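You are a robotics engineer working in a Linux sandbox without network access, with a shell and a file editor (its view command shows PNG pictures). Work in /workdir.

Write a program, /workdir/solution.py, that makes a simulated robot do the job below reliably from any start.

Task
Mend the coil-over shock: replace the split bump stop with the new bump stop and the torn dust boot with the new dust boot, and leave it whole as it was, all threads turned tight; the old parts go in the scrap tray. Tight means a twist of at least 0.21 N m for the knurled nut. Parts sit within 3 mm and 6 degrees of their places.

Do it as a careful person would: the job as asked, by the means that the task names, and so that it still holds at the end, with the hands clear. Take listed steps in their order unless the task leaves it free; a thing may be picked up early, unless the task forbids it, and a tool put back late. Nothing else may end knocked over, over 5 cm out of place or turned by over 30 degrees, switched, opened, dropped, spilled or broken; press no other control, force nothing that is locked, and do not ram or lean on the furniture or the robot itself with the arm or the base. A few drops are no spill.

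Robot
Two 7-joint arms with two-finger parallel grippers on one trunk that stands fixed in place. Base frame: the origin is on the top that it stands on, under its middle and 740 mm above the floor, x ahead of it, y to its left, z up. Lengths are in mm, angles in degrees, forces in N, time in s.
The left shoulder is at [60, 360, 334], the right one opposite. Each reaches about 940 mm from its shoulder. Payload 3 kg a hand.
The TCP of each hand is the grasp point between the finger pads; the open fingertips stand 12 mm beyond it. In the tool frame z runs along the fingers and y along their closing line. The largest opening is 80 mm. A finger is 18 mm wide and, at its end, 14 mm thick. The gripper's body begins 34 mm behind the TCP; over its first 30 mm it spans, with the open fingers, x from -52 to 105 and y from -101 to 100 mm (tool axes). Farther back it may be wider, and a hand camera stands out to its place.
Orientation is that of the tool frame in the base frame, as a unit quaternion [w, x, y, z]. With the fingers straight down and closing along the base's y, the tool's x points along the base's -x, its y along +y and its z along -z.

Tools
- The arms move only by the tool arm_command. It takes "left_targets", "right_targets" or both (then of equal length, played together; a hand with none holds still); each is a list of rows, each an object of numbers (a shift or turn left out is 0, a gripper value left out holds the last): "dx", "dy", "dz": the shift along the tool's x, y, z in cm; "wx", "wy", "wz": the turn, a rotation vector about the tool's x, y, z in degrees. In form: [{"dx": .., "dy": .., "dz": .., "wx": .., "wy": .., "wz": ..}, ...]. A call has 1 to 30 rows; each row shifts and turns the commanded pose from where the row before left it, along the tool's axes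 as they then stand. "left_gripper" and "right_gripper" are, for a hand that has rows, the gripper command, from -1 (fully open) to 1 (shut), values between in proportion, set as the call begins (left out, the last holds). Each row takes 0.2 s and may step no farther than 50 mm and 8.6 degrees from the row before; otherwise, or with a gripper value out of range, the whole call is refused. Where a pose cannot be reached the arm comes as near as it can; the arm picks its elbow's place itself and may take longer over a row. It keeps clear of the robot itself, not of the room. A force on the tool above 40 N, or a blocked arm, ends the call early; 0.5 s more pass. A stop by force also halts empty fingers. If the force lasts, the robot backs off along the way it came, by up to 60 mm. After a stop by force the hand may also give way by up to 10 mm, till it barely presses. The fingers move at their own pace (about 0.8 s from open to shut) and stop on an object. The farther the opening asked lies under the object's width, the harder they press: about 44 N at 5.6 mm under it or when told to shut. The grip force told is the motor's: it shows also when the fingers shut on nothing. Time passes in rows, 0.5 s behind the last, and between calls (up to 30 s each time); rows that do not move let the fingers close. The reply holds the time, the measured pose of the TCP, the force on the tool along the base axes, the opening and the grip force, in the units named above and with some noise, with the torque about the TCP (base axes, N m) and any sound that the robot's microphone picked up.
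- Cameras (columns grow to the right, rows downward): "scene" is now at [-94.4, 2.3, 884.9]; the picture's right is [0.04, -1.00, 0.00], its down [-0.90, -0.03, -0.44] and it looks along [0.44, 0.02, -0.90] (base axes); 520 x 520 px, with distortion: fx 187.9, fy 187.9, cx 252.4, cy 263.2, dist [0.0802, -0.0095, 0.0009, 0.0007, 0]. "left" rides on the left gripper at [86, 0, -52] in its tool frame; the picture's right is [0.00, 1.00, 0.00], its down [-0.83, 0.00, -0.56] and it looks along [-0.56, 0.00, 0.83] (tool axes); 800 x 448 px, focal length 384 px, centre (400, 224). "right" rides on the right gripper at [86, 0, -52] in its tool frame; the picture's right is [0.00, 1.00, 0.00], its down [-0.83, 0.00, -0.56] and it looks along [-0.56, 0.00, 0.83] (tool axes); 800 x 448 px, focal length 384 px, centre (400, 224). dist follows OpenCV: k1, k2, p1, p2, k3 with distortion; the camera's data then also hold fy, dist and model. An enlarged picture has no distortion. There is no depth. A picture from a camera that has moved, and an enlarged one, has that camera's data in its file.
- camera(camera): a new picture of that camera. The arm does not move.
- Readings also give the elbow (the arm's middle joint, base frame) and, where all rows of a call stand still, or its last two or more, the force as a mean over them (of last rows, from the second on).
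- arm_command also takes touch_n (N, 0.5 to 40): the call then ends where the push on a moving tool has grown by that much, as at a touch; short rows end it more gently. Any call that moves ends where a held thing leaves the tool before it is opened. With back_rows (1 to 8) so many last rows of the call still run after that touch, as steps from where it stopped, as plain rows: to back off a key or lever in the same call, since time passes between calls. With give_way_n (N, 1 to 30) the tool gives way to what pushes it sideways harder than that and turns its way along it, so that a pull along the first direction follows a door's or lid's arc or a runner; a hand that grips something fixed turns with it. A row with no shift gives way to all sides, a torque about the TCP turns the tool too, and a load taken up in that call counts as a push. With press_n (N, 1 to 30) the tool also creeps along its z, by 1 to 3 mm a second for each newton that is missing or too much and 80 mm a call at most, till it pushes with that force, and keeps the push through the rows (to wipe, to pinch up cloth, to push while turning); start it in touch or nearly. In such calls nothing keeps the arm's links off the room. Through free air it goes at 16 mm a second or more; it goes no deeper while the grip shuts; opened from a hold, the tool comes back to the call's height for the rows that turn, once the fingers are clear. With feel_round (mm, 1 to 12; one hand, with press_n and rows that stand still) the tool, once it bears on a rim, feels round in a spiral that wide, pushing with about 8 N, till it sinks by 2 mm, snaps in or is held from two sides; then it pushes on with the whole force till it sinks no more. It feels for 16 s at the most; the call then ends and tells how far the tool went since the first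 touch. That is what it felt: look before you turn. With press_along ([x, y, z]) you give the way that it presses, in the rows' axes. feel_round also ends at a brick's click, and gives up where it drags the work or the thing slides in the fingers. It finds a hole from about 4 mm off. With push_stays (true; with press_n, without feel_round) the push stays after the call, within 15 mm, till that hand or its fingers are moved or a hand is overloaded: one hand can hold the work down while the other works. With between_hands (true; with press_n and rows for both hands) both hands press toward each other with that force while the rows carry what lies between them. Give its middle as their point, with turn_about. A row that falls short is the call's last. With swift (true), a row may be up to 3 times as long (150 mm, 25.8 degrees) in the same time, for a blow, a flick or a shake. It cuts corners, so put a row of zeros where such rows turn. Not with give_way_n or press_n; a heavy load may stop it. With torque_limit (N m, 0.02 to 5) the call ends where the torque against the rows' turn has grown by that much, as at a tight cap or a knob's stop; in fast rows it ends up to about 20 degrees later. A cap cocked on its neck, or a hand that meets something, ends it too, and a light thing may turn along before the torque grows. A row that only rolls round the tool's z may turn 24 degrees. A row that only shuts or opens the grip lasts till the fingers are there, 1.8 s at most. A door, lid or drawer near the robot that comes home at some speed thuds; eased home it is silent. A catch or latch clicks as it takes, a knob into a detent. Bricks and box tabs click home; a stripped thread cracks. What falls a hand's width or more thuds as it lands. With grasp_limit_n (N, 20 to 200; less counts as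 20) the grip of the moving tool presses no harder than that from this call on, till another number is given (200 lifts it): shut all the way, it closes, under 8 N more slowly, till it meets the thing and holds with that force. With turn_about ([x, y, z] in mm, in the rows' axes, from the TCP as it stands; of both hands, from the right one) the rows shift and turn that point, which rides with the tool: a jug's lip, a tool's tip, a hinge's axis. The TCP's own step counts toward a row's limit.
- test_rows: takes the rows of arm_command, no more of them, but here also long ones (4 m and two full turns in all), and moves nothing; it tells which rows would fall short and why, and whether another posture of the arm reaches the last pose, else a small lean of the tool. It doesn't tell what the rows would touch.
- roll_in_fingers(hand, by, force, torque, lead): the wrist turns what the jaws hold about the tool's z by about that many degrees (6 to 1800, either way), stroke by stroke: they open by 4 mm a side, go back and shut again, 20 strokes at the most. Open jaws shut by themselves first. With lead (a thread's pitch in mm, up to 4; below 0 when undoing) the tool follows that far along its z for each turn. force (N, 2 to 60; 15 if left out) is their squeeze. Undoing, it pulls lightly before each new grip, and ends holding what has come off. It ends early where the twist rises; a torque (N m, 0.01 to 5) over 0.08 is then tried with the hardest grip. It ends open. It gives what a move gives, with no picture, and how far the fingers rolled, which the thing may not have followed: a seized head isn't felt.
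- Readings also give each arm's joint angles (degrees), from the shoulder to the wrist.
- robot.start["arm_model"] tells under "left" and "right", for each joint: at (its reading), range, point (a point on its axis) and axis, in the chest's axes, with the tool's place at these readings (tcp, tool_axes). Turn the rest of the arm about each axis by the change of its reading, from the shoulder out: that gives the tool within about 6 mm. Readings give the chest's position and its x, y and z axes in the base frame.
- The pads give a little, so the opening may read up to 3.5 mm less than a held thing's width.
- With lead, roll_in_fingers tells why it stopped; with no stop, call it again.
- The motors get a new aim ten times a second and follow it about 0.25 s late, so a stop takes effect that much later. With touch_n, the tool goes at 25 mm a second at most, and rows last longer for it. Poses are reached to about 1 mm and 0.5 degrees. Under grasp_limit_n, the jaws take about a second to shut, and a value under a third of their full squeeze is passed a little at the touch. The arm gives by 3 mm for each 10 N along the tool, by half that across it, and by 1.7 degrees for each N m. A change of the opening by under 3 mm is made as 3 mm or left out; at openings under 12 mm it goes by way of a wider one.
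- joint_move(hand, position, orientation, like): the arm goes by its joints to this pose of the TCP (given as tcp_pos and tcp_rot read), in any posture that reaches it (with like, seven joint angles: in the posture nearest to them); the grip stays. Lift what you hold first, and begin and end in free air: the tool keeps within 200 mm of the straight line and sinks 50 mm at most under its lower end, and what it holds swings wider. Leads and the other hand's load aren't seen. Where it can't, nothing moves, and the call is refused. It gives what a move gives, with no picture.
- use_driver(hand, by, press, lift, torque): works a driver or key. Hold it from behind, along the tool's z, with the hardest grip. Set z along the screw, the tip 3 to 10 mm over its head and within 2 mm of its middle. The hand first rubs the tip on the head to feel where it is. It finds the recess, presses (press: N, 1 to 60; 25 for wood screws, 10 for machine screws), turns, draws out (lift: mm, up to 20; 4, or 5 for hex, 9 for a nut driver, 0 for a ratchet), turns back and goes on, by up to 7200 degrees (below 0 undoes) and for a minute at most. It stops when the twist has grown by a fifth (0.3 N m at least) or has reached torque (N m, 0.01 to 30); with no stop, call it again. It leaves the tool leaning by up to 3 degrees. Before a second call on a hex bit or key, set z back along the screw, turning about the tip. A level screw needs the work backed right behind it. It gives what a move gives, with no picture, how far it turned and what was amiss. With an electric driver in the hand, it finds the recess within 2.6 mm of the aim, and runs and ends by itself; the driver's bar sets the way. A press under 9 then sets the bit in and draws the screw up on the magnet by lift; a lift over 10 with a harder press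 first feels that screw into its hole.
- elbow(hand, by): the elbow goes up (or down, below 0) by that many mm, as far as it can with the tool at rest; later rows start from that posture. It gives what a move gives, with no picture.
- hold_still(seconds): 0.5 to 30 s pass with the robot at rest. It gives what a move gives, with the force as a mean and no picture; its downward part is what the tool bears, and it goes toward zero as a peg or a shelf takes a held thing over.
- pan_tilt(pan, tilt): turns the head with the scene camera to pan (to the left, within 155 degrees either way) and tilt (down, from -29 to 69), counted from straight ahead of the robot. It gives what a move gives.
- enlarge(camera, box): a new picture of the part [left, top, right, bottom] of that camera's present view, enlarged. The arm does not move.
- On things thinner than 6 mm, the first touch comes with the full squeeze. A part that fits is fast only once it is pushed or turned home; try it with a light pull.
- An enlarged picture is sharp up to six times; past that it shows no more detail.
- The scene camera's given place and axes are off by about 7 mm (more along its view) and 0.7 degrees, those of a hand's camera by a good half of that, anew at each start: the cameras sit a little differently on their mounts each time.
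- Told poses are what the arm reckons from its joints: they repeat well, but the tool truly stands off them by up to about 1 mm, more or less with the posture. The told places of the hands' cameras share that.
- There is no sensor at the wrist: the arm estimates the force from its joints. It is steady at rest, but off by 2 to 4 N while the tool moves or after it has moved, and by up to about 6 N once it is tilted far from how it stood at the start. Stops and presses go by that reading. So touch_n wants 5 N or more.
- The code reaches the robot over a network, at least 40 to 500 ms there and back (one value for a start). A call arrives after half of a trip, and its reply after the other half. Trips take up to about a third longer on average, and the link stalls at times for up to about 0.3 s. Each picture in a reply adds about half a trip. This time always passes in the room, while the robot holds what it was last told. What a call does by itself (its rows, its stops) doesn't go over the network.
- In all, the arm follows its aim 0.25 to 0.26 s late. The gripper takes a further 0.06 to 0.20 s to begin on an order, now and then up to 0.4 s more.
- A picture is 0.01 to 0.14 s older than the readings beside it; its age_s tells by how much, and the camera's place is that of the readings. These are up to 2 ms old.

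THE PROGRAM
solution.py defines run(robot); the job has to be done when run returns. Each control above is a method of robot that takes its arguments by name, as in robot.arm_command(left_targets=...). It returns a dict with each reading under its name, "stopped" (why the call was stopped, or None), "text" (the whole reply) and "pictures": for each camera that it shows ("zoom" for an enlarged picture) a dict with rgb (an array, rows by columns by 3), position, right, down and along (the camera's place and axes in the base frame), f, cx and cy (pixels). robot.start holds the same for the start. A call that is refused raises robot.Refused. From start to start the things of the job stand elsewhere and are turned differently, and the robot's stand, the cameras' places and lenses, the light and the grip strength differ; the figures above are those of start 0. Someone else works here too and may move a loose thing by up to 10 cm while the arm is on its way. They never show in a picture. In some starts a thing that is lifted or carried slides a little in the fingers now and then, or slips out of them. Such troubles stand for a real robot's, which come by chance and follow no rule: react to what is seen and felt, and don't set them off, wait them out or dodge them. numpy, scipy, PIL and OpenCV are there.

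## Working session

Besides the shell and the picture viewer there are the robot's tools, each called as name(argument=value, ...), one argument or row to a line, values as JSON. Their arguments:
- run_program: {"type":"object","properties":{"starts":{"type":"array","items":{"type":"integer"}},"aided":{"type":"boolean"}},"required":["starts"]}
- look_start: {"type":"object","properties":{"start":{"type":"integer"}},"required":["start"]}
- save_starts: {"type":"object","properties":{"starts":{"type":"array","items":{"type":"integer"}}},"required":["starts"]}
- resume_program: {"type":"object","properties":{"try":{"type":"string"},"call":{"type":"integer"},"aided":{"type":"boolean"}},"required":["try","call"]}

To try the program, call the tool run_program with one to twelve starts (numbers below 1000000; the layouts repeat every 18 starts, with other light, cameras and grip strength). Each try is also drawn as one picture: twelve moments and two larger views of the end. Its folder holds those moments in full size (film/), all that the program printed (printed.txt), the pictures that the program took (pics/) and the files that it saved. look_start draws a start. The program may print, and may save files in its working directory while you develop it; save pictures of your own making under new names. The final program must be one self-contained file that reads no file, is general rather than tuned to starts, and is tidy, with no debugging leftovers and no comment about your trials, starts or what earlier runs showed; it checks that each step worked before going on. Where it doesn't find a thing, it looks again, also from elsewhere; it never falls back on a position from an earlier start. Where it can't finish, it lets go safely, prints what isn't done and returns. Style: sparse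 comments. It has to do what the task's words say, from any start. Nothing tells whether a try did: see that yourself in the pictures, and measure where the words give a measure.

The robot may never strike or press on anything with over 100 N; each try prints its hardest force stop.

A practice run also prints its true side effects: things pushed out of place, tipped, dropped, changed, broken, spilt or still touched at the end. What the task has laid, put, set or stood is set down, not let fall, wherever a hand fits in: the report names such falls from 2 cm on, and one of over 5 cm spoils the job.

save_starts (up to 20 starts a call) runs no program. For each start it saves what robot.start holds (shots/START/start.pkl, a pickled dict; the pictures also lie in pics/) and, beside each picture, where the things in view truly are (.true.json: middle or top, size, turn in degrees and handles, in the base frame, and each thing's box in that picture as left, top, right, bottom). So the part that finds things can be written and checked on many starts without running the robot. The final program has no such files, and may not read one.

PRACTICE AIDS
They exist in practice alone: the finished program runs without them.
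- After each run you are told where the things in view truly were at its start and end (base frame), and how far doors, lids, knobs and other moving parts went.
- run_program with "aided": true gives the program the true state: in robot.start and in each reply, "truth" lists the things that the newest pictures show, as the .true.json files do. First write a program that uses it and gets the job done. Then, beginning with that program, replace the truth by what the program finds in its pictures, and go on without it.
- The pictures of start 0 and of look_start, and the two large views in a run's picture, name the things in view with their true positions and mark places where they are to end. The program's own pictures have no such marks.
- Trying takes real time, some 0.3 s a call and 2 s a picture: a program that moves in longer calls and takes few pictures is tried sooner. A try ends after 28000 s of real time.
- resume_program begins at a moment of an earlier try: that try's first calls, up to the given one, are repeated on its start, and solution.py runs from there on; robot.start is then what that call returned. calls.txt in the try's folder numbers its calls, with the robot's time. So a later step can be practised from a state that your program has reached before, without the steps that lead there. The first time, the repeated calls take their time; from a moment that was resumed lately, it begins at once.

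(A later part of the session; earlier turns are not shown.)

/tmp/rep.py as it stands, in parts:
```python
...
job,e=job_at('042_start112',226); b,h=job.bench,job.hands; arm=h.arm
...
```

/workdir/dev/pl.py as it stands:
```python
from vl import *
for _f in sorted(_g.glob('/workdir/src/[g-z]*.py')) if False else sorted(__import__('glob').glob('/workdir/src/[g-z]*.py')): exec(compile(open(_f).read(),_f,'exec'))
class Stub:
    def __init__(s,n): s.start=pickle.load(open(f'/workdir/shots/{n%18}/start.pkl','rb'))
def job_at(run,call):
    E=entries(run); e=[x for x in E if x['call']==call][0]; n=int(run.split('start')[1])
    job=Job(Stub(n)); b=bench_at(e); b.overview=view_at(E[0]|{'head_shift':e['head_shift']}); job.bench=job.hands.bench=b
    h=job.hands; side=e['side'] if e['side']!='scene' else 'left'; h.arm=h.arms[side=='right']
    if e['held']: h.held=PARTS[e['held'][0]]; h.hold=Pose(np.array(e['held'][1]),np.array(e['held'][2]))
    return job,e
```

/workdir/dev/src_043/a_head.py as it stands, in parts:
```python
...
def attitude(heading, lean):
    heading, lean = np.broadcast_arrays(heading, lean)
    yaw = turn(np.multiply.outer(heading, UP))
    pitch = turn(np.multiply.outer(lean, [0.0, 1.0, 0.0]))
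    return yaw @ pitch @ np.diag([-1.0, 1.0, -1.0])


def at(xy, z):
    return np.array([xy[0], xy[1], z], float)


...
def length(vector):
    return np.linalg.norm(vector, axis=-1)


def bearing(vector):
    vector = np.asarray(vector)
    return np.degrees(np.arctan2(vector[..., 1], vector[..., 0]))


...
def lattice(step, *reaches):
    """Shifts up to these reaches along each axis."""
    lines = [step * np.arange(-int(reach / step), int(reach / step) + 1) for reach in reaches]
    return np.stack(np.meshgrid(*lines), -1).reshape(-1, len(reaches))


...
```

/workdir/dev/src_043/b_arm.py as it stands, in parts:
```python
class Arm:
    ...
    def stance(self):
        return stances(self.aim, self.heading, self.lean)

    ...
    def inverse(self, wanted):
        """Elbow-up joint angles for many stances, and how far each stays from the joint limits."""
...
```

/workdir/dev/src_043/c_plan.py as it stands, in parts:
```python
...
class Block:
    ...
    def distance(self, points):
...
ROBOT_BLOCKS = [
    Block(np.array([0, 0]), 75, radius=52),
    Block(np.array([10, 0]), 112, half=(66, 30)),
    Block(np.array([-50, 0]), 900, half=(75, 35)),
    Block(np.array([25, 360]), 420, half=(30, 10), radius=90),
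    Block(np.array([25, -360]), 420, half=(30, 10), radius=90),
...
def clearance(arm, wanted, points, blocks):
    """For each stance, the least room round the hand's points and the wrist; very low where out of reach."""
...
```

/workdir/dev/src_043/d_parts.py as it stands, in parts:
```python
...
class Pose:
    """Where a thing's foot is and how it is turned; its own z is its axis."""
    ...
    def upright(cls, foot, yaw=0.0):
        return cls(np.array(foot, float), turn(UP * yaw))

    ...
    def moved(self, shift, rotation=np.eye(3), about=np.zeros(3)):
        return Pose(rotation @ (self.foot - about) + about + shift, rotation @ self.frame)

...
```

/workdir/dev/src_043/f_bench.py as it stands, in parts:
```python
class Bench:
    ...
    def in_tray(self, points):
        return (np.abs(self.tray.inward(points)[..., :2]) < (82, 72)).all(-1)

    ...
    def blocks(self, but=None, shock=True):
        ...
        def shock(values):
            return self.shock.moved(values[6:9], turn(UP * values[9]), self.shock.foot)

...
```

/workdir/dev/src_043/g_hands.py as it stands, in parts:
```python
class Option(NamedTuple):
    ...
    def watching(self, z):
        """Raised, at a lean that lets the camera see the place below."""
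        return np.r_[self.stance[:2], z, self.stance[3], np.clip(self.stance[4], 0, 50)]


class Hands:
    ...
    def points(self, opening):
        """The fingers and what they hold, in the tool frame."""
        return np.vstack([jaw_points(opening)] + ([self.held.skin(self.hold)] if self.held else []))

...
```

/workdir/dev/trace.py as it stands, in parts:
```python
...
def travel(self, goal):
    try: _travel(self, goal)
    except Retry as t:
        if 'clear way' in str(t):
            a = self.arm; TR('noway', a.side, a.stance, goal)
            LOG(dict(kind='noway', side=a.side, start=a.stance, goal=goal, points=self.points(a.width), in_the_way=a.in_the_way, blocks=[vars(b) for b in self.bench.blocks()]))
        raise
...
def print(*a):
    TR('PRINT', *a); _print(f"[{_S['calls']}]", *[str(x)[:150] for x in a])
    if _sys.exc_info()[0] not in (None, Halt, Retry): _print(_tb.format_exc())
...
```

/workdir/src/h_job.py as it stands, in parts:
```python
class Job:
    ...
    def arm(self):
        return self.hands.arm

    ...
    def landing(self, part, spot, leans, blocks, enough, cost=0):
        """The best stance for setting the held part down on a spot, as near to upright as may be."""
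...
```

run_program(
  starts=[130,148,166,142,143,144,145,146],
  aided=true,
)

```text
start 130: the program ran to its end; ended at 804 s after 491 calls; force stops 0; side effects: none; picture: runs/044_start130/film.png
truly, at the start (base frame, mm): new bump stop middle [457.0, 63.0, 13.0], turned 19.0 degrees; new dust boot middle [278.0, -192.0, 44.0], turned -31.0 degrees; coil spring middle [330.0, 0.0, 114.0], turned -90.0 degrees; spring top cap middle [330.0, 0.0, 169.0], turned -90.0 degrees; knurled nut middle [330.0, 0.0, 188.0], turned -90.0 degrees; torn dust boot middle [330.0, 0.0, 106.0], turned -90.0 degrees; w scrap top [433.0, 284.0, 4.0], turned -120.0 degrees; leaflet middle [601.0, -142.0, 133.0], turned -90.0 degrees; scrap tray middle [433.0, 284.0, 18.0], turned -120.0 degrees
truly, at the end (base frame, mm): new dust boot middle [330.0, 0.0, 106.0], turned -29.0 degrees; coil spring middle [330.0, 0.0, 114.0], turned -88.0 degrees; spring top cap middle [330.0, 0.0, 168.0], turned -89.0 degrees; knurled nut middle [330.0, 0.0, 187.0], turned -45.0 degrees; split bump stop middle [454.0, 272.0, 17.0], turned -95.0 degrees; torn dust boot middle [386.0, 264.0, 48.0], turned -11.0 degrees
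[491] Done: the shock has its new bump stop and dust boot, and the old ones are in the scrap tray.
[491] calls 491 robot s 801.6 cpu s 65

start 148: the program ran to its end; ended at 815 s after 471 calls; force stops 0; side effects: none; picture: runs/044_start148/film.png
truly, at the start (base frame, mm): new bump stop middle [457.0, 63.0, 13.0], turned 19.0 degrees; new dust boot middle [278.0, -192.0, 44.0], turned -31.0 degrees; coil spring middle [330.0, 0.0, 114.0], turned -90.0 degrees; spring top cap middle [330.0, 0.0, 169.0], turned -90.0 degrees; knurled nut middle [330.0, 0.0, 188.0], turned -90.0 degrees; torn dust boot middle [330.0, 0.0, 106.0], turned -90.0 degrees; w scrap top [433.0, 284.0, 4.0], turned -120.0 degrees; leaflet middle [601.0, -142.0, 133.0], turned -90.0 degrees; scrap tray middle [433.0, 284.0, 18.0], turned -120.0 degrees
truly, at the end (base frame, mm): new dust boot middle [329.0, -1.0, 106.0], turned -33.0 degrees; coil spring middle [330.0, 0.0, 114.0], turned -90.0 degrees; spring top cap middle [331.0, 0.0, 168.0], turned -91.0 degrees; knurled nut middle [330.0, 0.0, 187.0], turned -160.0 degrees; split bump stop middle [456.0, 272.0, 17.0], turned -5.0 degrees; torn dust boot middle [382.0, 265.0, 48.0], turned -73.0 degrees
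[471] Done: the shock has its new bump stop and dust boot, and the old ones are in the scrap tray.
[471] calls 471 robot s 811.7 cpu s 63

start 166: the program ran to its end; ended at 970 s after 511 calls; force stops 0; side effects: none; picture: runs/044_start166/film.png
truly, at the start (base frame, mm): new bump stop middle [457.0, 63.0, 13.0], turned 19.0 degrees; new dust boot middle [278.0, -192.0, 44.0], turned -31.0 degrees; coil spring middle [330.0, 0.0, 114.0], turned -90.0 degrees; spring top cap middle [330.0, 0.0, 169.0], turned -90.0 degrees; knurled nut middle [330.0, 0.0, 188.0], turned -90.0 degrees; torn dust boot middle [330.0, 0.0, 106.0], turned -90.0 degrees; w scrap top [433.0, 284.0, 4.0], turned -120.0 degrees; leaflet middle [601.0, -142.0, 133.0], turned -90.0 degrees; scrap tray middle [433.0, 284.0, 18.0], turned -120.0 degrees
truly, at the end (base frame, mm): new dust boot middle [330.0, 0.0, 106.0], turned -33.0 degrees; coil spring middle [330.0, 0.0, 114.0], turned -174.0 degrees; spring top cap middle [330.0, 0.0, 168.0], turned -64.0 degrees; knurled nut middle [330.0, 0.0, 187.0], turned -6.0 degrees; split bump stop middle [434.0, 285.0, 17.0], turned 9.0 degrees; torn dust boot middle [381.0, 263.0, 48.0], turned -95.0 degrees
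[309] Trying again to fit the coil spring: it slipped out of the fingers
[357] Trying again to fit the spring top cap: it slipped out of the fingers
[511] Done: the shock has its new bump stop and dust boot, and the old ones are in the scrap tray.
[511] calls 511 robot s 965.1 cpu s 87

start 142: the program ran to its end; ended at 1040 s after 491 calls; force stops 0; side effects: none; picture: runs/044_start142/film.png
truly, at the start (base frame, mm): new dust boot middle [207.0, -240.0, 44.0], turned 157.0 degrees; coil spring middle [280.0, -150.0, 114.0], turned -90.0 degrees; spring top cap middle [280.0, -150.0, 169.0], turned -90.0 degrees; knurled nut middle [280.0, -150.0, 188.0], turned -90.0 degrees; torn dust boot middle [280.0, -150.0, 106.0], turned -90.0 degrees; w scrap top [175.0, 139.0, 4.0], turned -83.0 degrees; leaflet middle [528.0, -373.0, 133.0], turned -99.0 degrees
truly, at the end (base frame, mm): new dust boot middle [280.0, -150.0, 106.0], turned -79.0 degrees; coil spring middle [280.0, -150.0, 114.0], turned -91.0 degrees; spring top cap middle [281.0, -150.0, 168.0], turned -91.0 degrees; knurled nut middle [280.0, -150.0, 187.0], turned 4.0 degrees; split bump stop middle [199.0, 142.0, 17.0], turned -99.0 degrees; torn dust boot middle [147.0, 95.0, 48.0], turned -94.0 degrees; w scrap top [175.0, 139.0, 4.0], turned -83.0 degrees; leaflet middle [528.0, -373.0, 133.0], turned -99.0 degrees
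[491] Done: the shock has its new bump stop and dust boot, and the old ones are in the scrap tray.
[491] calls 491 robot s 1033.6 cpu s 94

start 143: the program ran to its end; ended at 703 s after 440 calls; force stops 0; side effects: none; picture: runs/044_start143/film.png
truly, at the start (base frame, mm): new bump stop middle [446.0, -264.0, 13.0], turned 119.0 degrees; new dust boot middle [444.0, -49.0, 44.0], turned 85.0 degrees; coil spring middle [330.0, -100.0, 114.0], turned -90.0 degrees; spring top cap middle [330.0, -100.0, 169.0], turned -90.0 degrees; knurled nut middle [330.0, -100.0, 188.0], turned -90.0 degrees; torn dust boot middle [330.0, -100.0, 106.0], turned -90.0 degrees; w scrap top [273.0, 172.0, 4.0], turned -106.0 degrees; leaflet middle [594.0, -267.0, 133.0], turned -89.0 degrees
truly, at the end (base frame, mm): new dust boot middle [330.0, -100.0, 106.0], turned 87.0 degrees; coil spring middle [330.0, -100.0, 114.0], turned -90.0 degrees; spring top cap middle [330.0, -100.0, 168.0], turned -91.0 degrees; knurled nut middle [330.0, -100.0, 187.0], turned -51.0 degrees; split bump stop middle [297.0, 165.0, 17.0], turned -129.0 degrees; torn dust boot middle [232.0, 137.0, 48.0], turned -93.0 degrees
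[440] Done: the shock has its new bump stop and dust boot, and the old ones are in the scrap tray.
[440] calls 440 robot s 700.8 cpu s 46

start 144: the program ran to its end; ended at 762 s after 480 calls; force stops 0; side effects: none; picture: runs/044_start144/film.png
truly, at the start (base frame, mm): new bump stop middle [294.0, -146.0, 13.0], turned 115.0 degrees; new dust boot middle [152.0, -3.0, 44.0], turned -106.0 degrees; coil spring middle [280.0, -50.0, 114.0], turned -90.0 degrees; spring top cap middle [280.0, -50.0, 169.0], turned -90.0 degrees; knurled nut middle [280.0, -50.0, 188.0], turned -90.0 degrees; torn dust boot middle [280.0, -50.0, 106.0], turned -90.0 degrees; w scrap top [242.0, 172.0, 4.0], turned -52.0 degrees; leaflet middle [517.0, -319.0, 133.0], turned -98.0 degrees
truly, at the end (base frame, mm): new dust boot middle [280.0, -50.0, 106.0], turned -105.0 degrees; coil spring middle [280.0, -50.0, 114.0], turned -91.0 degrees; spring top cap middle [280.0, -50.0, 168.0], turned -92.0 degrees; knurled nut middle [280.0, -50.0, 187.0], turned 18.0 degrees; split bump stop middle [261.0, 188.0, 17.0], turned -63.0 degrees; torn dust boot middle [193.0, 185.0, 48.0], turned -105.0 degrees; w scrap top [242.0, 172.0, 4.0], turned -52.0 degrees
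[480] Done: the shock has its new bump stop and dust boot, and the old ones are in the scrap tray.
[480] calls 480 robot s 760.0 cpu s 60

start 145: the program ran to its end; ended at 723 s after 453 calls; force stops 0; side effects: none; picture: runs/044_start145/film.png
truly, at the start (base frame, mm): new bump stop middle [264.0, -68.0, 13.0], turned 19.0 degrees; new dust boot middle [314.0, -150.0, 44.0], turned -133.0 degrees; coil spring middle [330.0, 50.0, 114.0], turned -90.0 degrees; spring top cap middle [330.0, 50.0, 169.0], turned -90.0 degrees; knurled nut middle [330.0, 50.0, 188.0], turned -90.0 degrees; torn dust boot middle [330.0, 50.0, 106.0], turned -90.0 degrees; w scrap top [348.0, 247.0, 4.0], turned -110.0 degrees; leaflet middle [599.0, -57.0, 133.0], turned -94.0 degrees
truly, at the end (base frame, mm): new dust boot middle [331.0, 50.0, 106.0], turned -124.0 degrees; coil spring middle [331.0, 50.0, 114.0], turned -90.0 degrees; spring top cap middle [330.0, 50.0, 168.0], turned -91.0 degrees; knurled nut middle [330.0, 50.0, 187.0], turned 39.0 degrees; split bump stop middle [371.0, 239.0, 17.0], turned -64.0 degrees; torn dust boot middle [304.0, 219.0, 48.0], turned -70.0 degrees; w scrap top [348.0, 247.0, 4.0], turned -110.0 degrees
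[453] Done: the shock has its new bump stop and dust boot, and the old ones are in the scrap tray.
[453] calls 453 robot s 720.0 cpu s 43

start 146: the program ran to its end; ended at 931 s after 477 calls; force stops 0; side effects: none; picture: runs/044_start146/film.png
truly, at the start (base frame, mm): new bump stop middle [294.0, -158.0, 13.0], turned -107.0 degrees; new dust boot middle [258.0, -394.0, 44.0], turned 56.0 degrees; coil spring middle [230.0, -50.0, 114.0], turned -90.0 degrees; spring top cap middle [230.0, -50.0, 169.0], turned -90.0 degrees; knurled nut middle [230.0, -50.0, 188.0], turned -90.0 degrees; w scrap top [327.0, 198.0, 4.0], turned -57.0 degrees; leaflet middle [469.0, -224.0, 133.0], turned -83.0 degrees
truly, at the end (base frame, mm): new dust boot middle [230.0, -50.0, 105.0], turned 60.0 degrees; coil spring middle [230.0, -50.0, 114.0], turned -90.0 degrees; spring top cap middle [230.0, -50.0, 168.0], turned -92.0 degrees; knurled nut middle [230.0, -50.0, 187.0], turned -139.0 degrees; split bump stop middle [348.0, 211.0, 17.0], turned -83.0 degrees; torn dust boot middle [278.0, 213.0, 48.0], turned -92.0 degrees; w scrap top [327.0, 198.0, 4.0], turned -57.0 degrees
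[477] Done: the shock has its new bump stop and dust boot, and the old ones are in the scrap tray.
[477] calls 477 robot s 930.9 cpu s 74
```

```bash
cd /workdir && cat > /tmp/rep5.py <<'P'
exec(open('/tmp/rep.py').read().split('for dx,dl')[0])
R=attitude(-6.4,-12); h.hold=Pose.upright((457,63,0)).moved(-R.T@np.array([458.3,63.1,14.8]),R.T).moved((3,0,-2))
b.leaflet=Pose.upright((596,-138,0),0.8)
def reset(): arm.aim=at(tcp,229); arm.heading,arm.lean=-6.4,-12.0; arm.aim_tool=R
def go(goal): arm.aim=goal[:3]; arm.heading,arm.lean=goal[3:]
h.go=go; reset(); n=bad=0
spots=lattice(15,220,400,0)+at(b.shock.foot,0); reach=length(spots[:,:2]-arm.shoulder)
spots=spots[(spots[:,0]>140)&(reach>300)&(reach<700)&~b.in_tray(spots)]
spots=spots[np.min([k.distance(spots) for k in b.blocks()+ROBOT_BLOCKS],0)>60]
leans=[[-12.0],[57,45]][int(sys.argv[1])]; t0=time.time()
for spot in np.random.default_rng(0).permutation(spots):
    if time.time()-t0>300: break
    reset(); o_=job.landing(h.held,spot,leans,b.blocks(),30)
    if o_.room<5: continue
    g=o_.watching(o_.stance[2]+110); n+=1
    try: h.travel(g)
    except Retry as t:
        bad+=1
        if bad<6:
            W=np.array([np.r_[g[:2],z,g[3:]] for z in (125,180,240,300,400)])
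            print(o_.stance,round(o_.room,1),'rel',round(g[3]-bearing(g[:2]-arm.shoulder)),'goal room',clearance(arm,W,h.points(27),b.blocks()).round(),arm.inverse(W)[0][2].round(),flush=True)
print(n,bad)
P
(python3 /tmp/rep5.py 0 > /tmp/r1.txt 2>&1 & python3 /tmp/rep5.py 1 > /tmp/r2.txt 2>&1; wait); tail -n 6 /tmp/r1.txt /tmp/r2.txt | cut -c1-200; grep -h "choose_spot new bump" runs/044_start1[346][068]/trace.txt runs/04[12]_start112/trace.txt | cut -c1-140
```

```text
==> /tmp/r1.txt <==
[ 234.98 -301.63   14.63 -154.82  -12.  ] 5.2 rel -80 goal room [-33. -37. -30. -19. -19.] [ 75.  29.   0.  92.  -0.  59. -80.]
[ 174.61 -150.73   14.63 -166.86  -12.  ] 10.8 rel -89 goal room [ -5.  -6.  -8.  -9. -10.] [ 77.   3.   0. 130.  -0.  47. -89.]
[ 174.46 -120.     14.63 -176.07  -12.  ] 17.0 rel -99 goal room [ -6.  -8. -10. -11. -12.] [ 76.  -2.   0. 136.   0.  46. -99.]
[ 159.58 -150.6    14.63 -168.47  -12.  ] 6.1 rel -89 goal room [-16. -18. -19. -20. -21.] [ 79.   2.   0. 131.  -0.  47. -89.]
[ 174.43  -89.26   14.63 -185.18  -12.  ] 15.7 rel -109 goal room [ -8. -10. -11. -11. -10.] [  75.   -7.    0.  141.    0.   45. -109.]
82 14

==> /tmp/r2.txt <==
tcp [458.1   63.42  39.78] hold [ 4.62 -0.64 -3.63] -5.1437900694267285
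38 0
[234 378s]   choose_spot new bump stop left [188.05, 91.4, 14.62, -183.43, -11.94] room 23.35 open 43
[230 447s]   choose_spot new bump stop right [154.55, 55.1, 15.72, -12.96, 15.62] room 11.76 open 43
[224 387s]   choose_spot new bump stop left [283.19, -284.41, 14.63, -220.78, -11.98] room 21.67 open 43
[223 422s]   choose_spot new bump stop left [158.2, 71.74, 14.63, -159.81, -12.03] room 19.09 open 43
[225 385s]   choose_spot new bump stop left [286.88, 140.02, 13.8, 54.97, -5.43] room 18.76 open 43
[226 391s]   choose_spot new bump stop left [326.13, -279.84, 13.77, -247.33, -5.21] room 24.94 open 43
```

```bash
cd /workdir; ls; ls src dev; wc -l src/*; cat dev/mk.sh
```

```text
dev
pics
runs
shots
solution.py
src
start0
dev:
aided_eyes.py
cal.pkl
catch.py
drop.py
dry.py
ds.py
e1.py
e2.py
ed.py
fake.py
final_040.py
final_043.py
gam.py
harness.py
job0.py
kin.py
lf.py
lg.py
lib0.py
mk.sh
mk_e.sh
mont.py
pl.py
probe.py
probe2.py
probe3.py
resume.py
slides.py
src_037
src_040
src_043
src_old
t1.py
t2.py
t3.py
t4.py
t5.py
t6.py
t7.py
t8.py
t9.py
t_cal.py
t_find.py
t_hand.py
t_hold.py
t_on.py
t_ov.py
t_plan.py
t_plan2.py
t_posture.py
t_prof.py
t_prof2.py
t_rod.py
t_survey.py
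t_survey2.py
t_survey3.py
t_up.py
tr.sh
trace.py
twists.py
undef.py
v0.py
vl.py

src:
a_head.py
b_arm.py
c_plan.py
d_parts.py
d_z_models.py
e_view.py
f_bench.py
g_hands.py
h_job.py
   92 src/a_head.py
  189 src/b_arm.py
   84 src/c_plan.py
  139 src/d_parts.py
  101 src/d_z_models.py
  201 src/e_view.py
  202 src/f_bench.py
  185 src/g_hands.py
  505 src/h_job.py
 1698 total
cd /workdir
python3 - "$@" <<'P'
import glob,sys,json,pickle
text="\n\n\n".join(open(f).read().strip("\n") for f in sorted(glob.glob("src/*.py")))+"\n"
a=sys.argv
if a[1]!="final": text+=open("dev/trace.py").read()
if a[1]=="drop": text+=f"\nSEED={a[2]}\nCHANCE={a[3]}\n"+open("dev/drop.py").read()
if a[1]=="resume":
    L=[json.loads(l) for l in open(f"runs/{a[2]}/log.jsonl")]; L=[d for d in L if d['kind']=='pic' and d['call']<=int(a[3])]
    H=[d for d in L if d['side']!='scene']; e={k:v for k,v in L[-1].items() if k!='truth'}
    last={d['side']:d for d in H}; n=int(a[2].split('start')[1])%18
    sh={s:([d for d in H if d['side']==s and any(d['lens'])] or [None])[-1] for s in last}
    lens={s:sh[s]['lens'] if sh[s] else [0]*6 for s in last}
    import re
    for l in open(f"runs/{a[2]}/trace.txt"):
        m=re.search(r"calibrated (\w+) (\[.*?\]) (\[.*?\])",l)
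        if m and not sh[m[1]]: lens[m[1]]=eval(m[2]); sh[m[1]]={'shock':[eval(m[3]),e['shock'][1]]}
    S=dict(arm_model=pickle.load(open(f"shots/{n}/start.pkl","rb"))['arm_model'],entry=e,side=H[-1]['side'],lens=lens,shocks={s:sh[s]['shock'] for s in sh},count=int(a[4]))
    text+=f"\nSTATE={S!r}\n"+(open(a[5]).read() if len(a)>5 else "")+"\n"+open("dev/resume.py").read()
open("solution.py","w").write(text)
compile(text,"solution.py","exec")
P
wc -l solution.py
```

```bash
cd /workdir; cat src/g_hands.py
```

```text
class Option(NamedTuple):
    score: float
    room: float
    arm: Arm
    stance: np.ndarray
    opening: float

    def raised(self, z):
        return np.r_[self.stance[:2], z, self.stance[3:]]

    def watching(self, z):
        """Raised, at a lean that lets the camera see the place below."""
        return np.r_[self.stance[:2], z, self.stance[3], np.clip(self.stance[4], 0, 50)]


class Hands:
    """Moves one arm at a time among the things on the bench, and minds what it holds."""

    def __init__(self, robot, bench):
        self.bench = bench
        self.arms = [Arm(robot, "left"), Arm(robot, "right")]
        self.held = self.hold = None
        self.turned = {}

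    def points(self, opening):
        """The fingers and what they hold, in the tool frame."""
        return np.vstack([jaw_points(opening)] + ([self.held.skin(self.hold)] if self.held else []))

    def best(self, arm, wanted, opening, blocks, cost=0, enough=30, loaded=True):
        """The best of these stances: one with room round it that can be reached from above."""
        above = np.maximum(wanted, (-np.inf, -np.inf, 280, -np.inf, -np.inf))
        points = self.points(opening) if loaded else jaw_points(opening)
        room = np.minimum(clearance(arm, wanted, points, blocks), clearance(arm, above, points, []))
        for stance in arm.balked:
            alike = (np.abs(wanted - stance) < (40, 40, np.inf, 25, 20)).all(1)
            room[alike] = np.minimum(room[alike], 3) - 0.7
        swing = np.abs(wanted[:, 3] - arm.heading)
        merit = np.minimum(np.minimum(room, enough), 20 * room - 60)
        scores = merit - cost - swing / 60 - 2 * (swing > 4) - 5 * (arm is not self.arm)
        i = np.argmax(scores)
        return Option(scores[i], room[i], arm, wanted[i], opening)

    def go(self, goal):
        """A move through free air."""
        for _ in range(4):
            stopped = self.arm.move(goal)
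            if stopped and self.held:
                self.check_hold()
            if stopped and "left the tool" not in stopped:
                raise Retry("the hand met something")
            if not stopped and length(self.arm.tcp - goal[:3]) < 3:
                return
        self.arm.balked.append(np.r_[goal, self.arm.stance[len(goal):]])
        raise Retry("the hand fell short")

    def travel(self, goal):
        """Rises, crosses at the lowest height that is clear and comes down to a stance."""
        arm, points, blocks = self.arm, self.points(self.arm.width), self.bench.blocks()
        start = arm.stance
        if length(goal - start) < 1:
            return
        lowest = 125 + max(depth(points, lean) for lean in (start[4], goal[4]))
        away = bearing((start + goal)[:2] / 2 - arm.shoulder)
        turning = arm.shoulder + 430 * circle(np.radians(away))[0][:2]
        detour = [np.r_[turning, 0, away + end[3] - bearing(end[:2] - arm.shoulder), 0] for end in (start, goal)]
        best = 0, None
        for via, height in [(via, height) for via in ([], detour) for height in np.arange(lowest, 450, 30)]:
            stops = [np.r_[stop[:2], max(stop[2], height), stop[3:]] for stop in (start, *via, goal)]
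            path = np.vstack([arm.path(a, b, 25) for a, b in zip(stops, stops[1:])])
            room = clearance(arm, path, points, blocks)
            opening_up = np.argmin(np.r_[np.diff(room) > 0, False])
            best = max(best, (room[opening_up:].min(), stops), key=first)
            if best[0] > 20 or (best[0] > 10 and height > 419):
                break
        if best[1] is None:
            raise Retry("there is no clear way")
        for stop in best[1] + [goal]:
            if length(stop - arm.stance) > 1:
                self.go(stop)

    def lower(self, goal, slack):
        """Goes down by feel; tells whether the hand got within slack of the goal."""
        for _ in range(6):
            before = self.arm.tcp[2]
            self.arm.move(goal, pace=2, touch_n=7)
            if self.arm.tcp[2] - goal[2] < slack or before - self.arm.tcp[2] < 1.5:
                break
        return self.arm.tcp[2] - goal[2] < slack

    def lift(self, z):
        for _ in range(4):
            if not self.arm.move(at(self.arm.aim, z), touch_n=12):
                return
            self.check_hold()
        raise Retry("it does not lift")

    def park(self):
        arm = self.arm
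        spot = arm.shoulder + (490, arm.sign * 170)
        self.travel(np.r_[spot, 480, bearing(spot - arm.shoulder) - arm.sign * 45, 0])
        if arm.strayed:
            arm.straighten()
        tcp, _, pivots, _ = arm.forward(arm.joints[None])
        hand, upper_arm = (tcp + pivots[:, 6]) / 2, (pivots[:, 0] + pivots[:, 3]) / 2
        housing = pivots[:, 0] + (0, -65 * arm.sign, 10)
        other = self.arms[arm is self.arms[0]]
        other.in_the_way = np.vstack([link_points(pivots)[0], hand, upper_arm, housing])

    def use(self, arm):
        if arm is not self.arm:
            self.park()
            self.arm = arm
            self.bench.shock = arm.shock or self.bench.shock

    def look(self):
        view = self.bench.hand_view(self.arm)
        return view.without([self.held.skin(self.hold.moved(self.arm.tcp, self.arm.tool))]) if self.held else view

    def grasp(self, part):
        """The new boot has to stay round to go onto the shock, so it is only pinched where it stands."""
        arm = self.arm
        if part is NEW_BOOT and self.bench.places[part].tilt < 10:
            arm.pinch(part.width - 4)
        else:
            arm.grip(0, grasp_limit_n=part.force)
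        if not part.least_width < arm.width < part.width + 3:
            raise Retry("the fingers did not close on it")
        self.take(part)

    def take(self, part):
        hold = self.bench.places.pop(part).moved(-self.arm.tool.T @ self.arm.tcp, self.arm.tool.T)
        if attitude(0, part.upright_lean(hold.axis))[2] @ hold.axis < 0:
            hold = hold.flipped(part.height)
        middle, squared = part.middle(hold), turn(np.degrees(np.cross(hold.axis, hold.axis * (1, 0, 1))))
        self.held, self.hold = part, hold.moved((0, -middle[1], 0), squared, middle)
        self.turned[part] = self.turned.get(part, 0) - self.arm.heading
        self.check_hold(4)

    def check_hold(self, reach=8):
        """Looks how the held part sits in the fingers; raises Retry if it has gone."""
        arm, part = self.arm, self.held
        view = self.bench.hand_view(arm)
        squash = np.diag([1, min(1, (arm.width + 1) / part.width) if part.soft else 1, 1])
        for wider, swing in (1, 0), (2, 24), (2, 96):
            guess = Pose(self.hold.foot, squash @ self.hold.frame).moved(arm.tcp, arm.tool)
            pivots = [guess.moved(0, turn(arm.tool[:, 1] * angle), arm.tcp) for angle in range(-swing, swing + 1, 8)]
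            shifts = lattice(0.6 * wider, reach * wider, 1.2, reach * wider) @ arm.tool.T
            _, pose = view.search(part.shape, pivots, shifts)
            score, pose = view.fit(part.shape, pose, (3, 3, 3, 1.5, 1.5, min(part.shape.spin, 1)))
            if score * view.filled(part, pose) > 0.3 and arm.width > part.least_width:
                hold = pose.moved(-arm.tool.T @ arm.tcp, arm.tool.T)
                self.hold = Pose(hold.foot, np.linalg.inv(squash) @ hold.frame)
                return
        if arm.width < part.least_width or (part is NEW_BOOT and view.filled(part, guess) < 0.5):
            self.held = None
            raise Retry("it slipped out of the fingers")

    def upright_lean(self):
        return self.held.upright_lean(self.hold.axis)

    def holds_well(self):
        """Whether the held part can go onto the shock in this grip."""
        part, height = self.held, self.hold.inward(np.zeros(3))[2]
        centred = part is not NUT or abs(part.middle(self.hold)[0]) < 1.6
        in_shape = self.arm.width > part.width - 7
        return abs(self.upright_lean() - part.lean) < 5 and -5 < height - part.grip < 9 and centred and in_shape

    def landing_height(self, lean):
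        """How high over a floor the TCP is when the held part, or else the hand, comes down on it."""
        return max(depth(self.held.skin(self.hold), lean), depth(finger_points(80), lean) + 2, depth(PALM, lean) + 6)

    def release(self, opening):
        self.bench.places[self.held] = self.hold.moved(self.arm.tcp, self.arm.tool)
        self.turned[self.held] += self.arm.heading
        self.held = None
        self.arm.grip(opening)

    def back_off(self):
        if not self.held:
            self.arm.grip(min(80, max(self.arm.width, 40) + 12))
        clear = ROD_TIP + 25 + depth(self.points(80), self.arm.lean)
        self.arm.move(at(self.arm.aim, max(self.arm.aim[2], clear)), touch_n=15)
```

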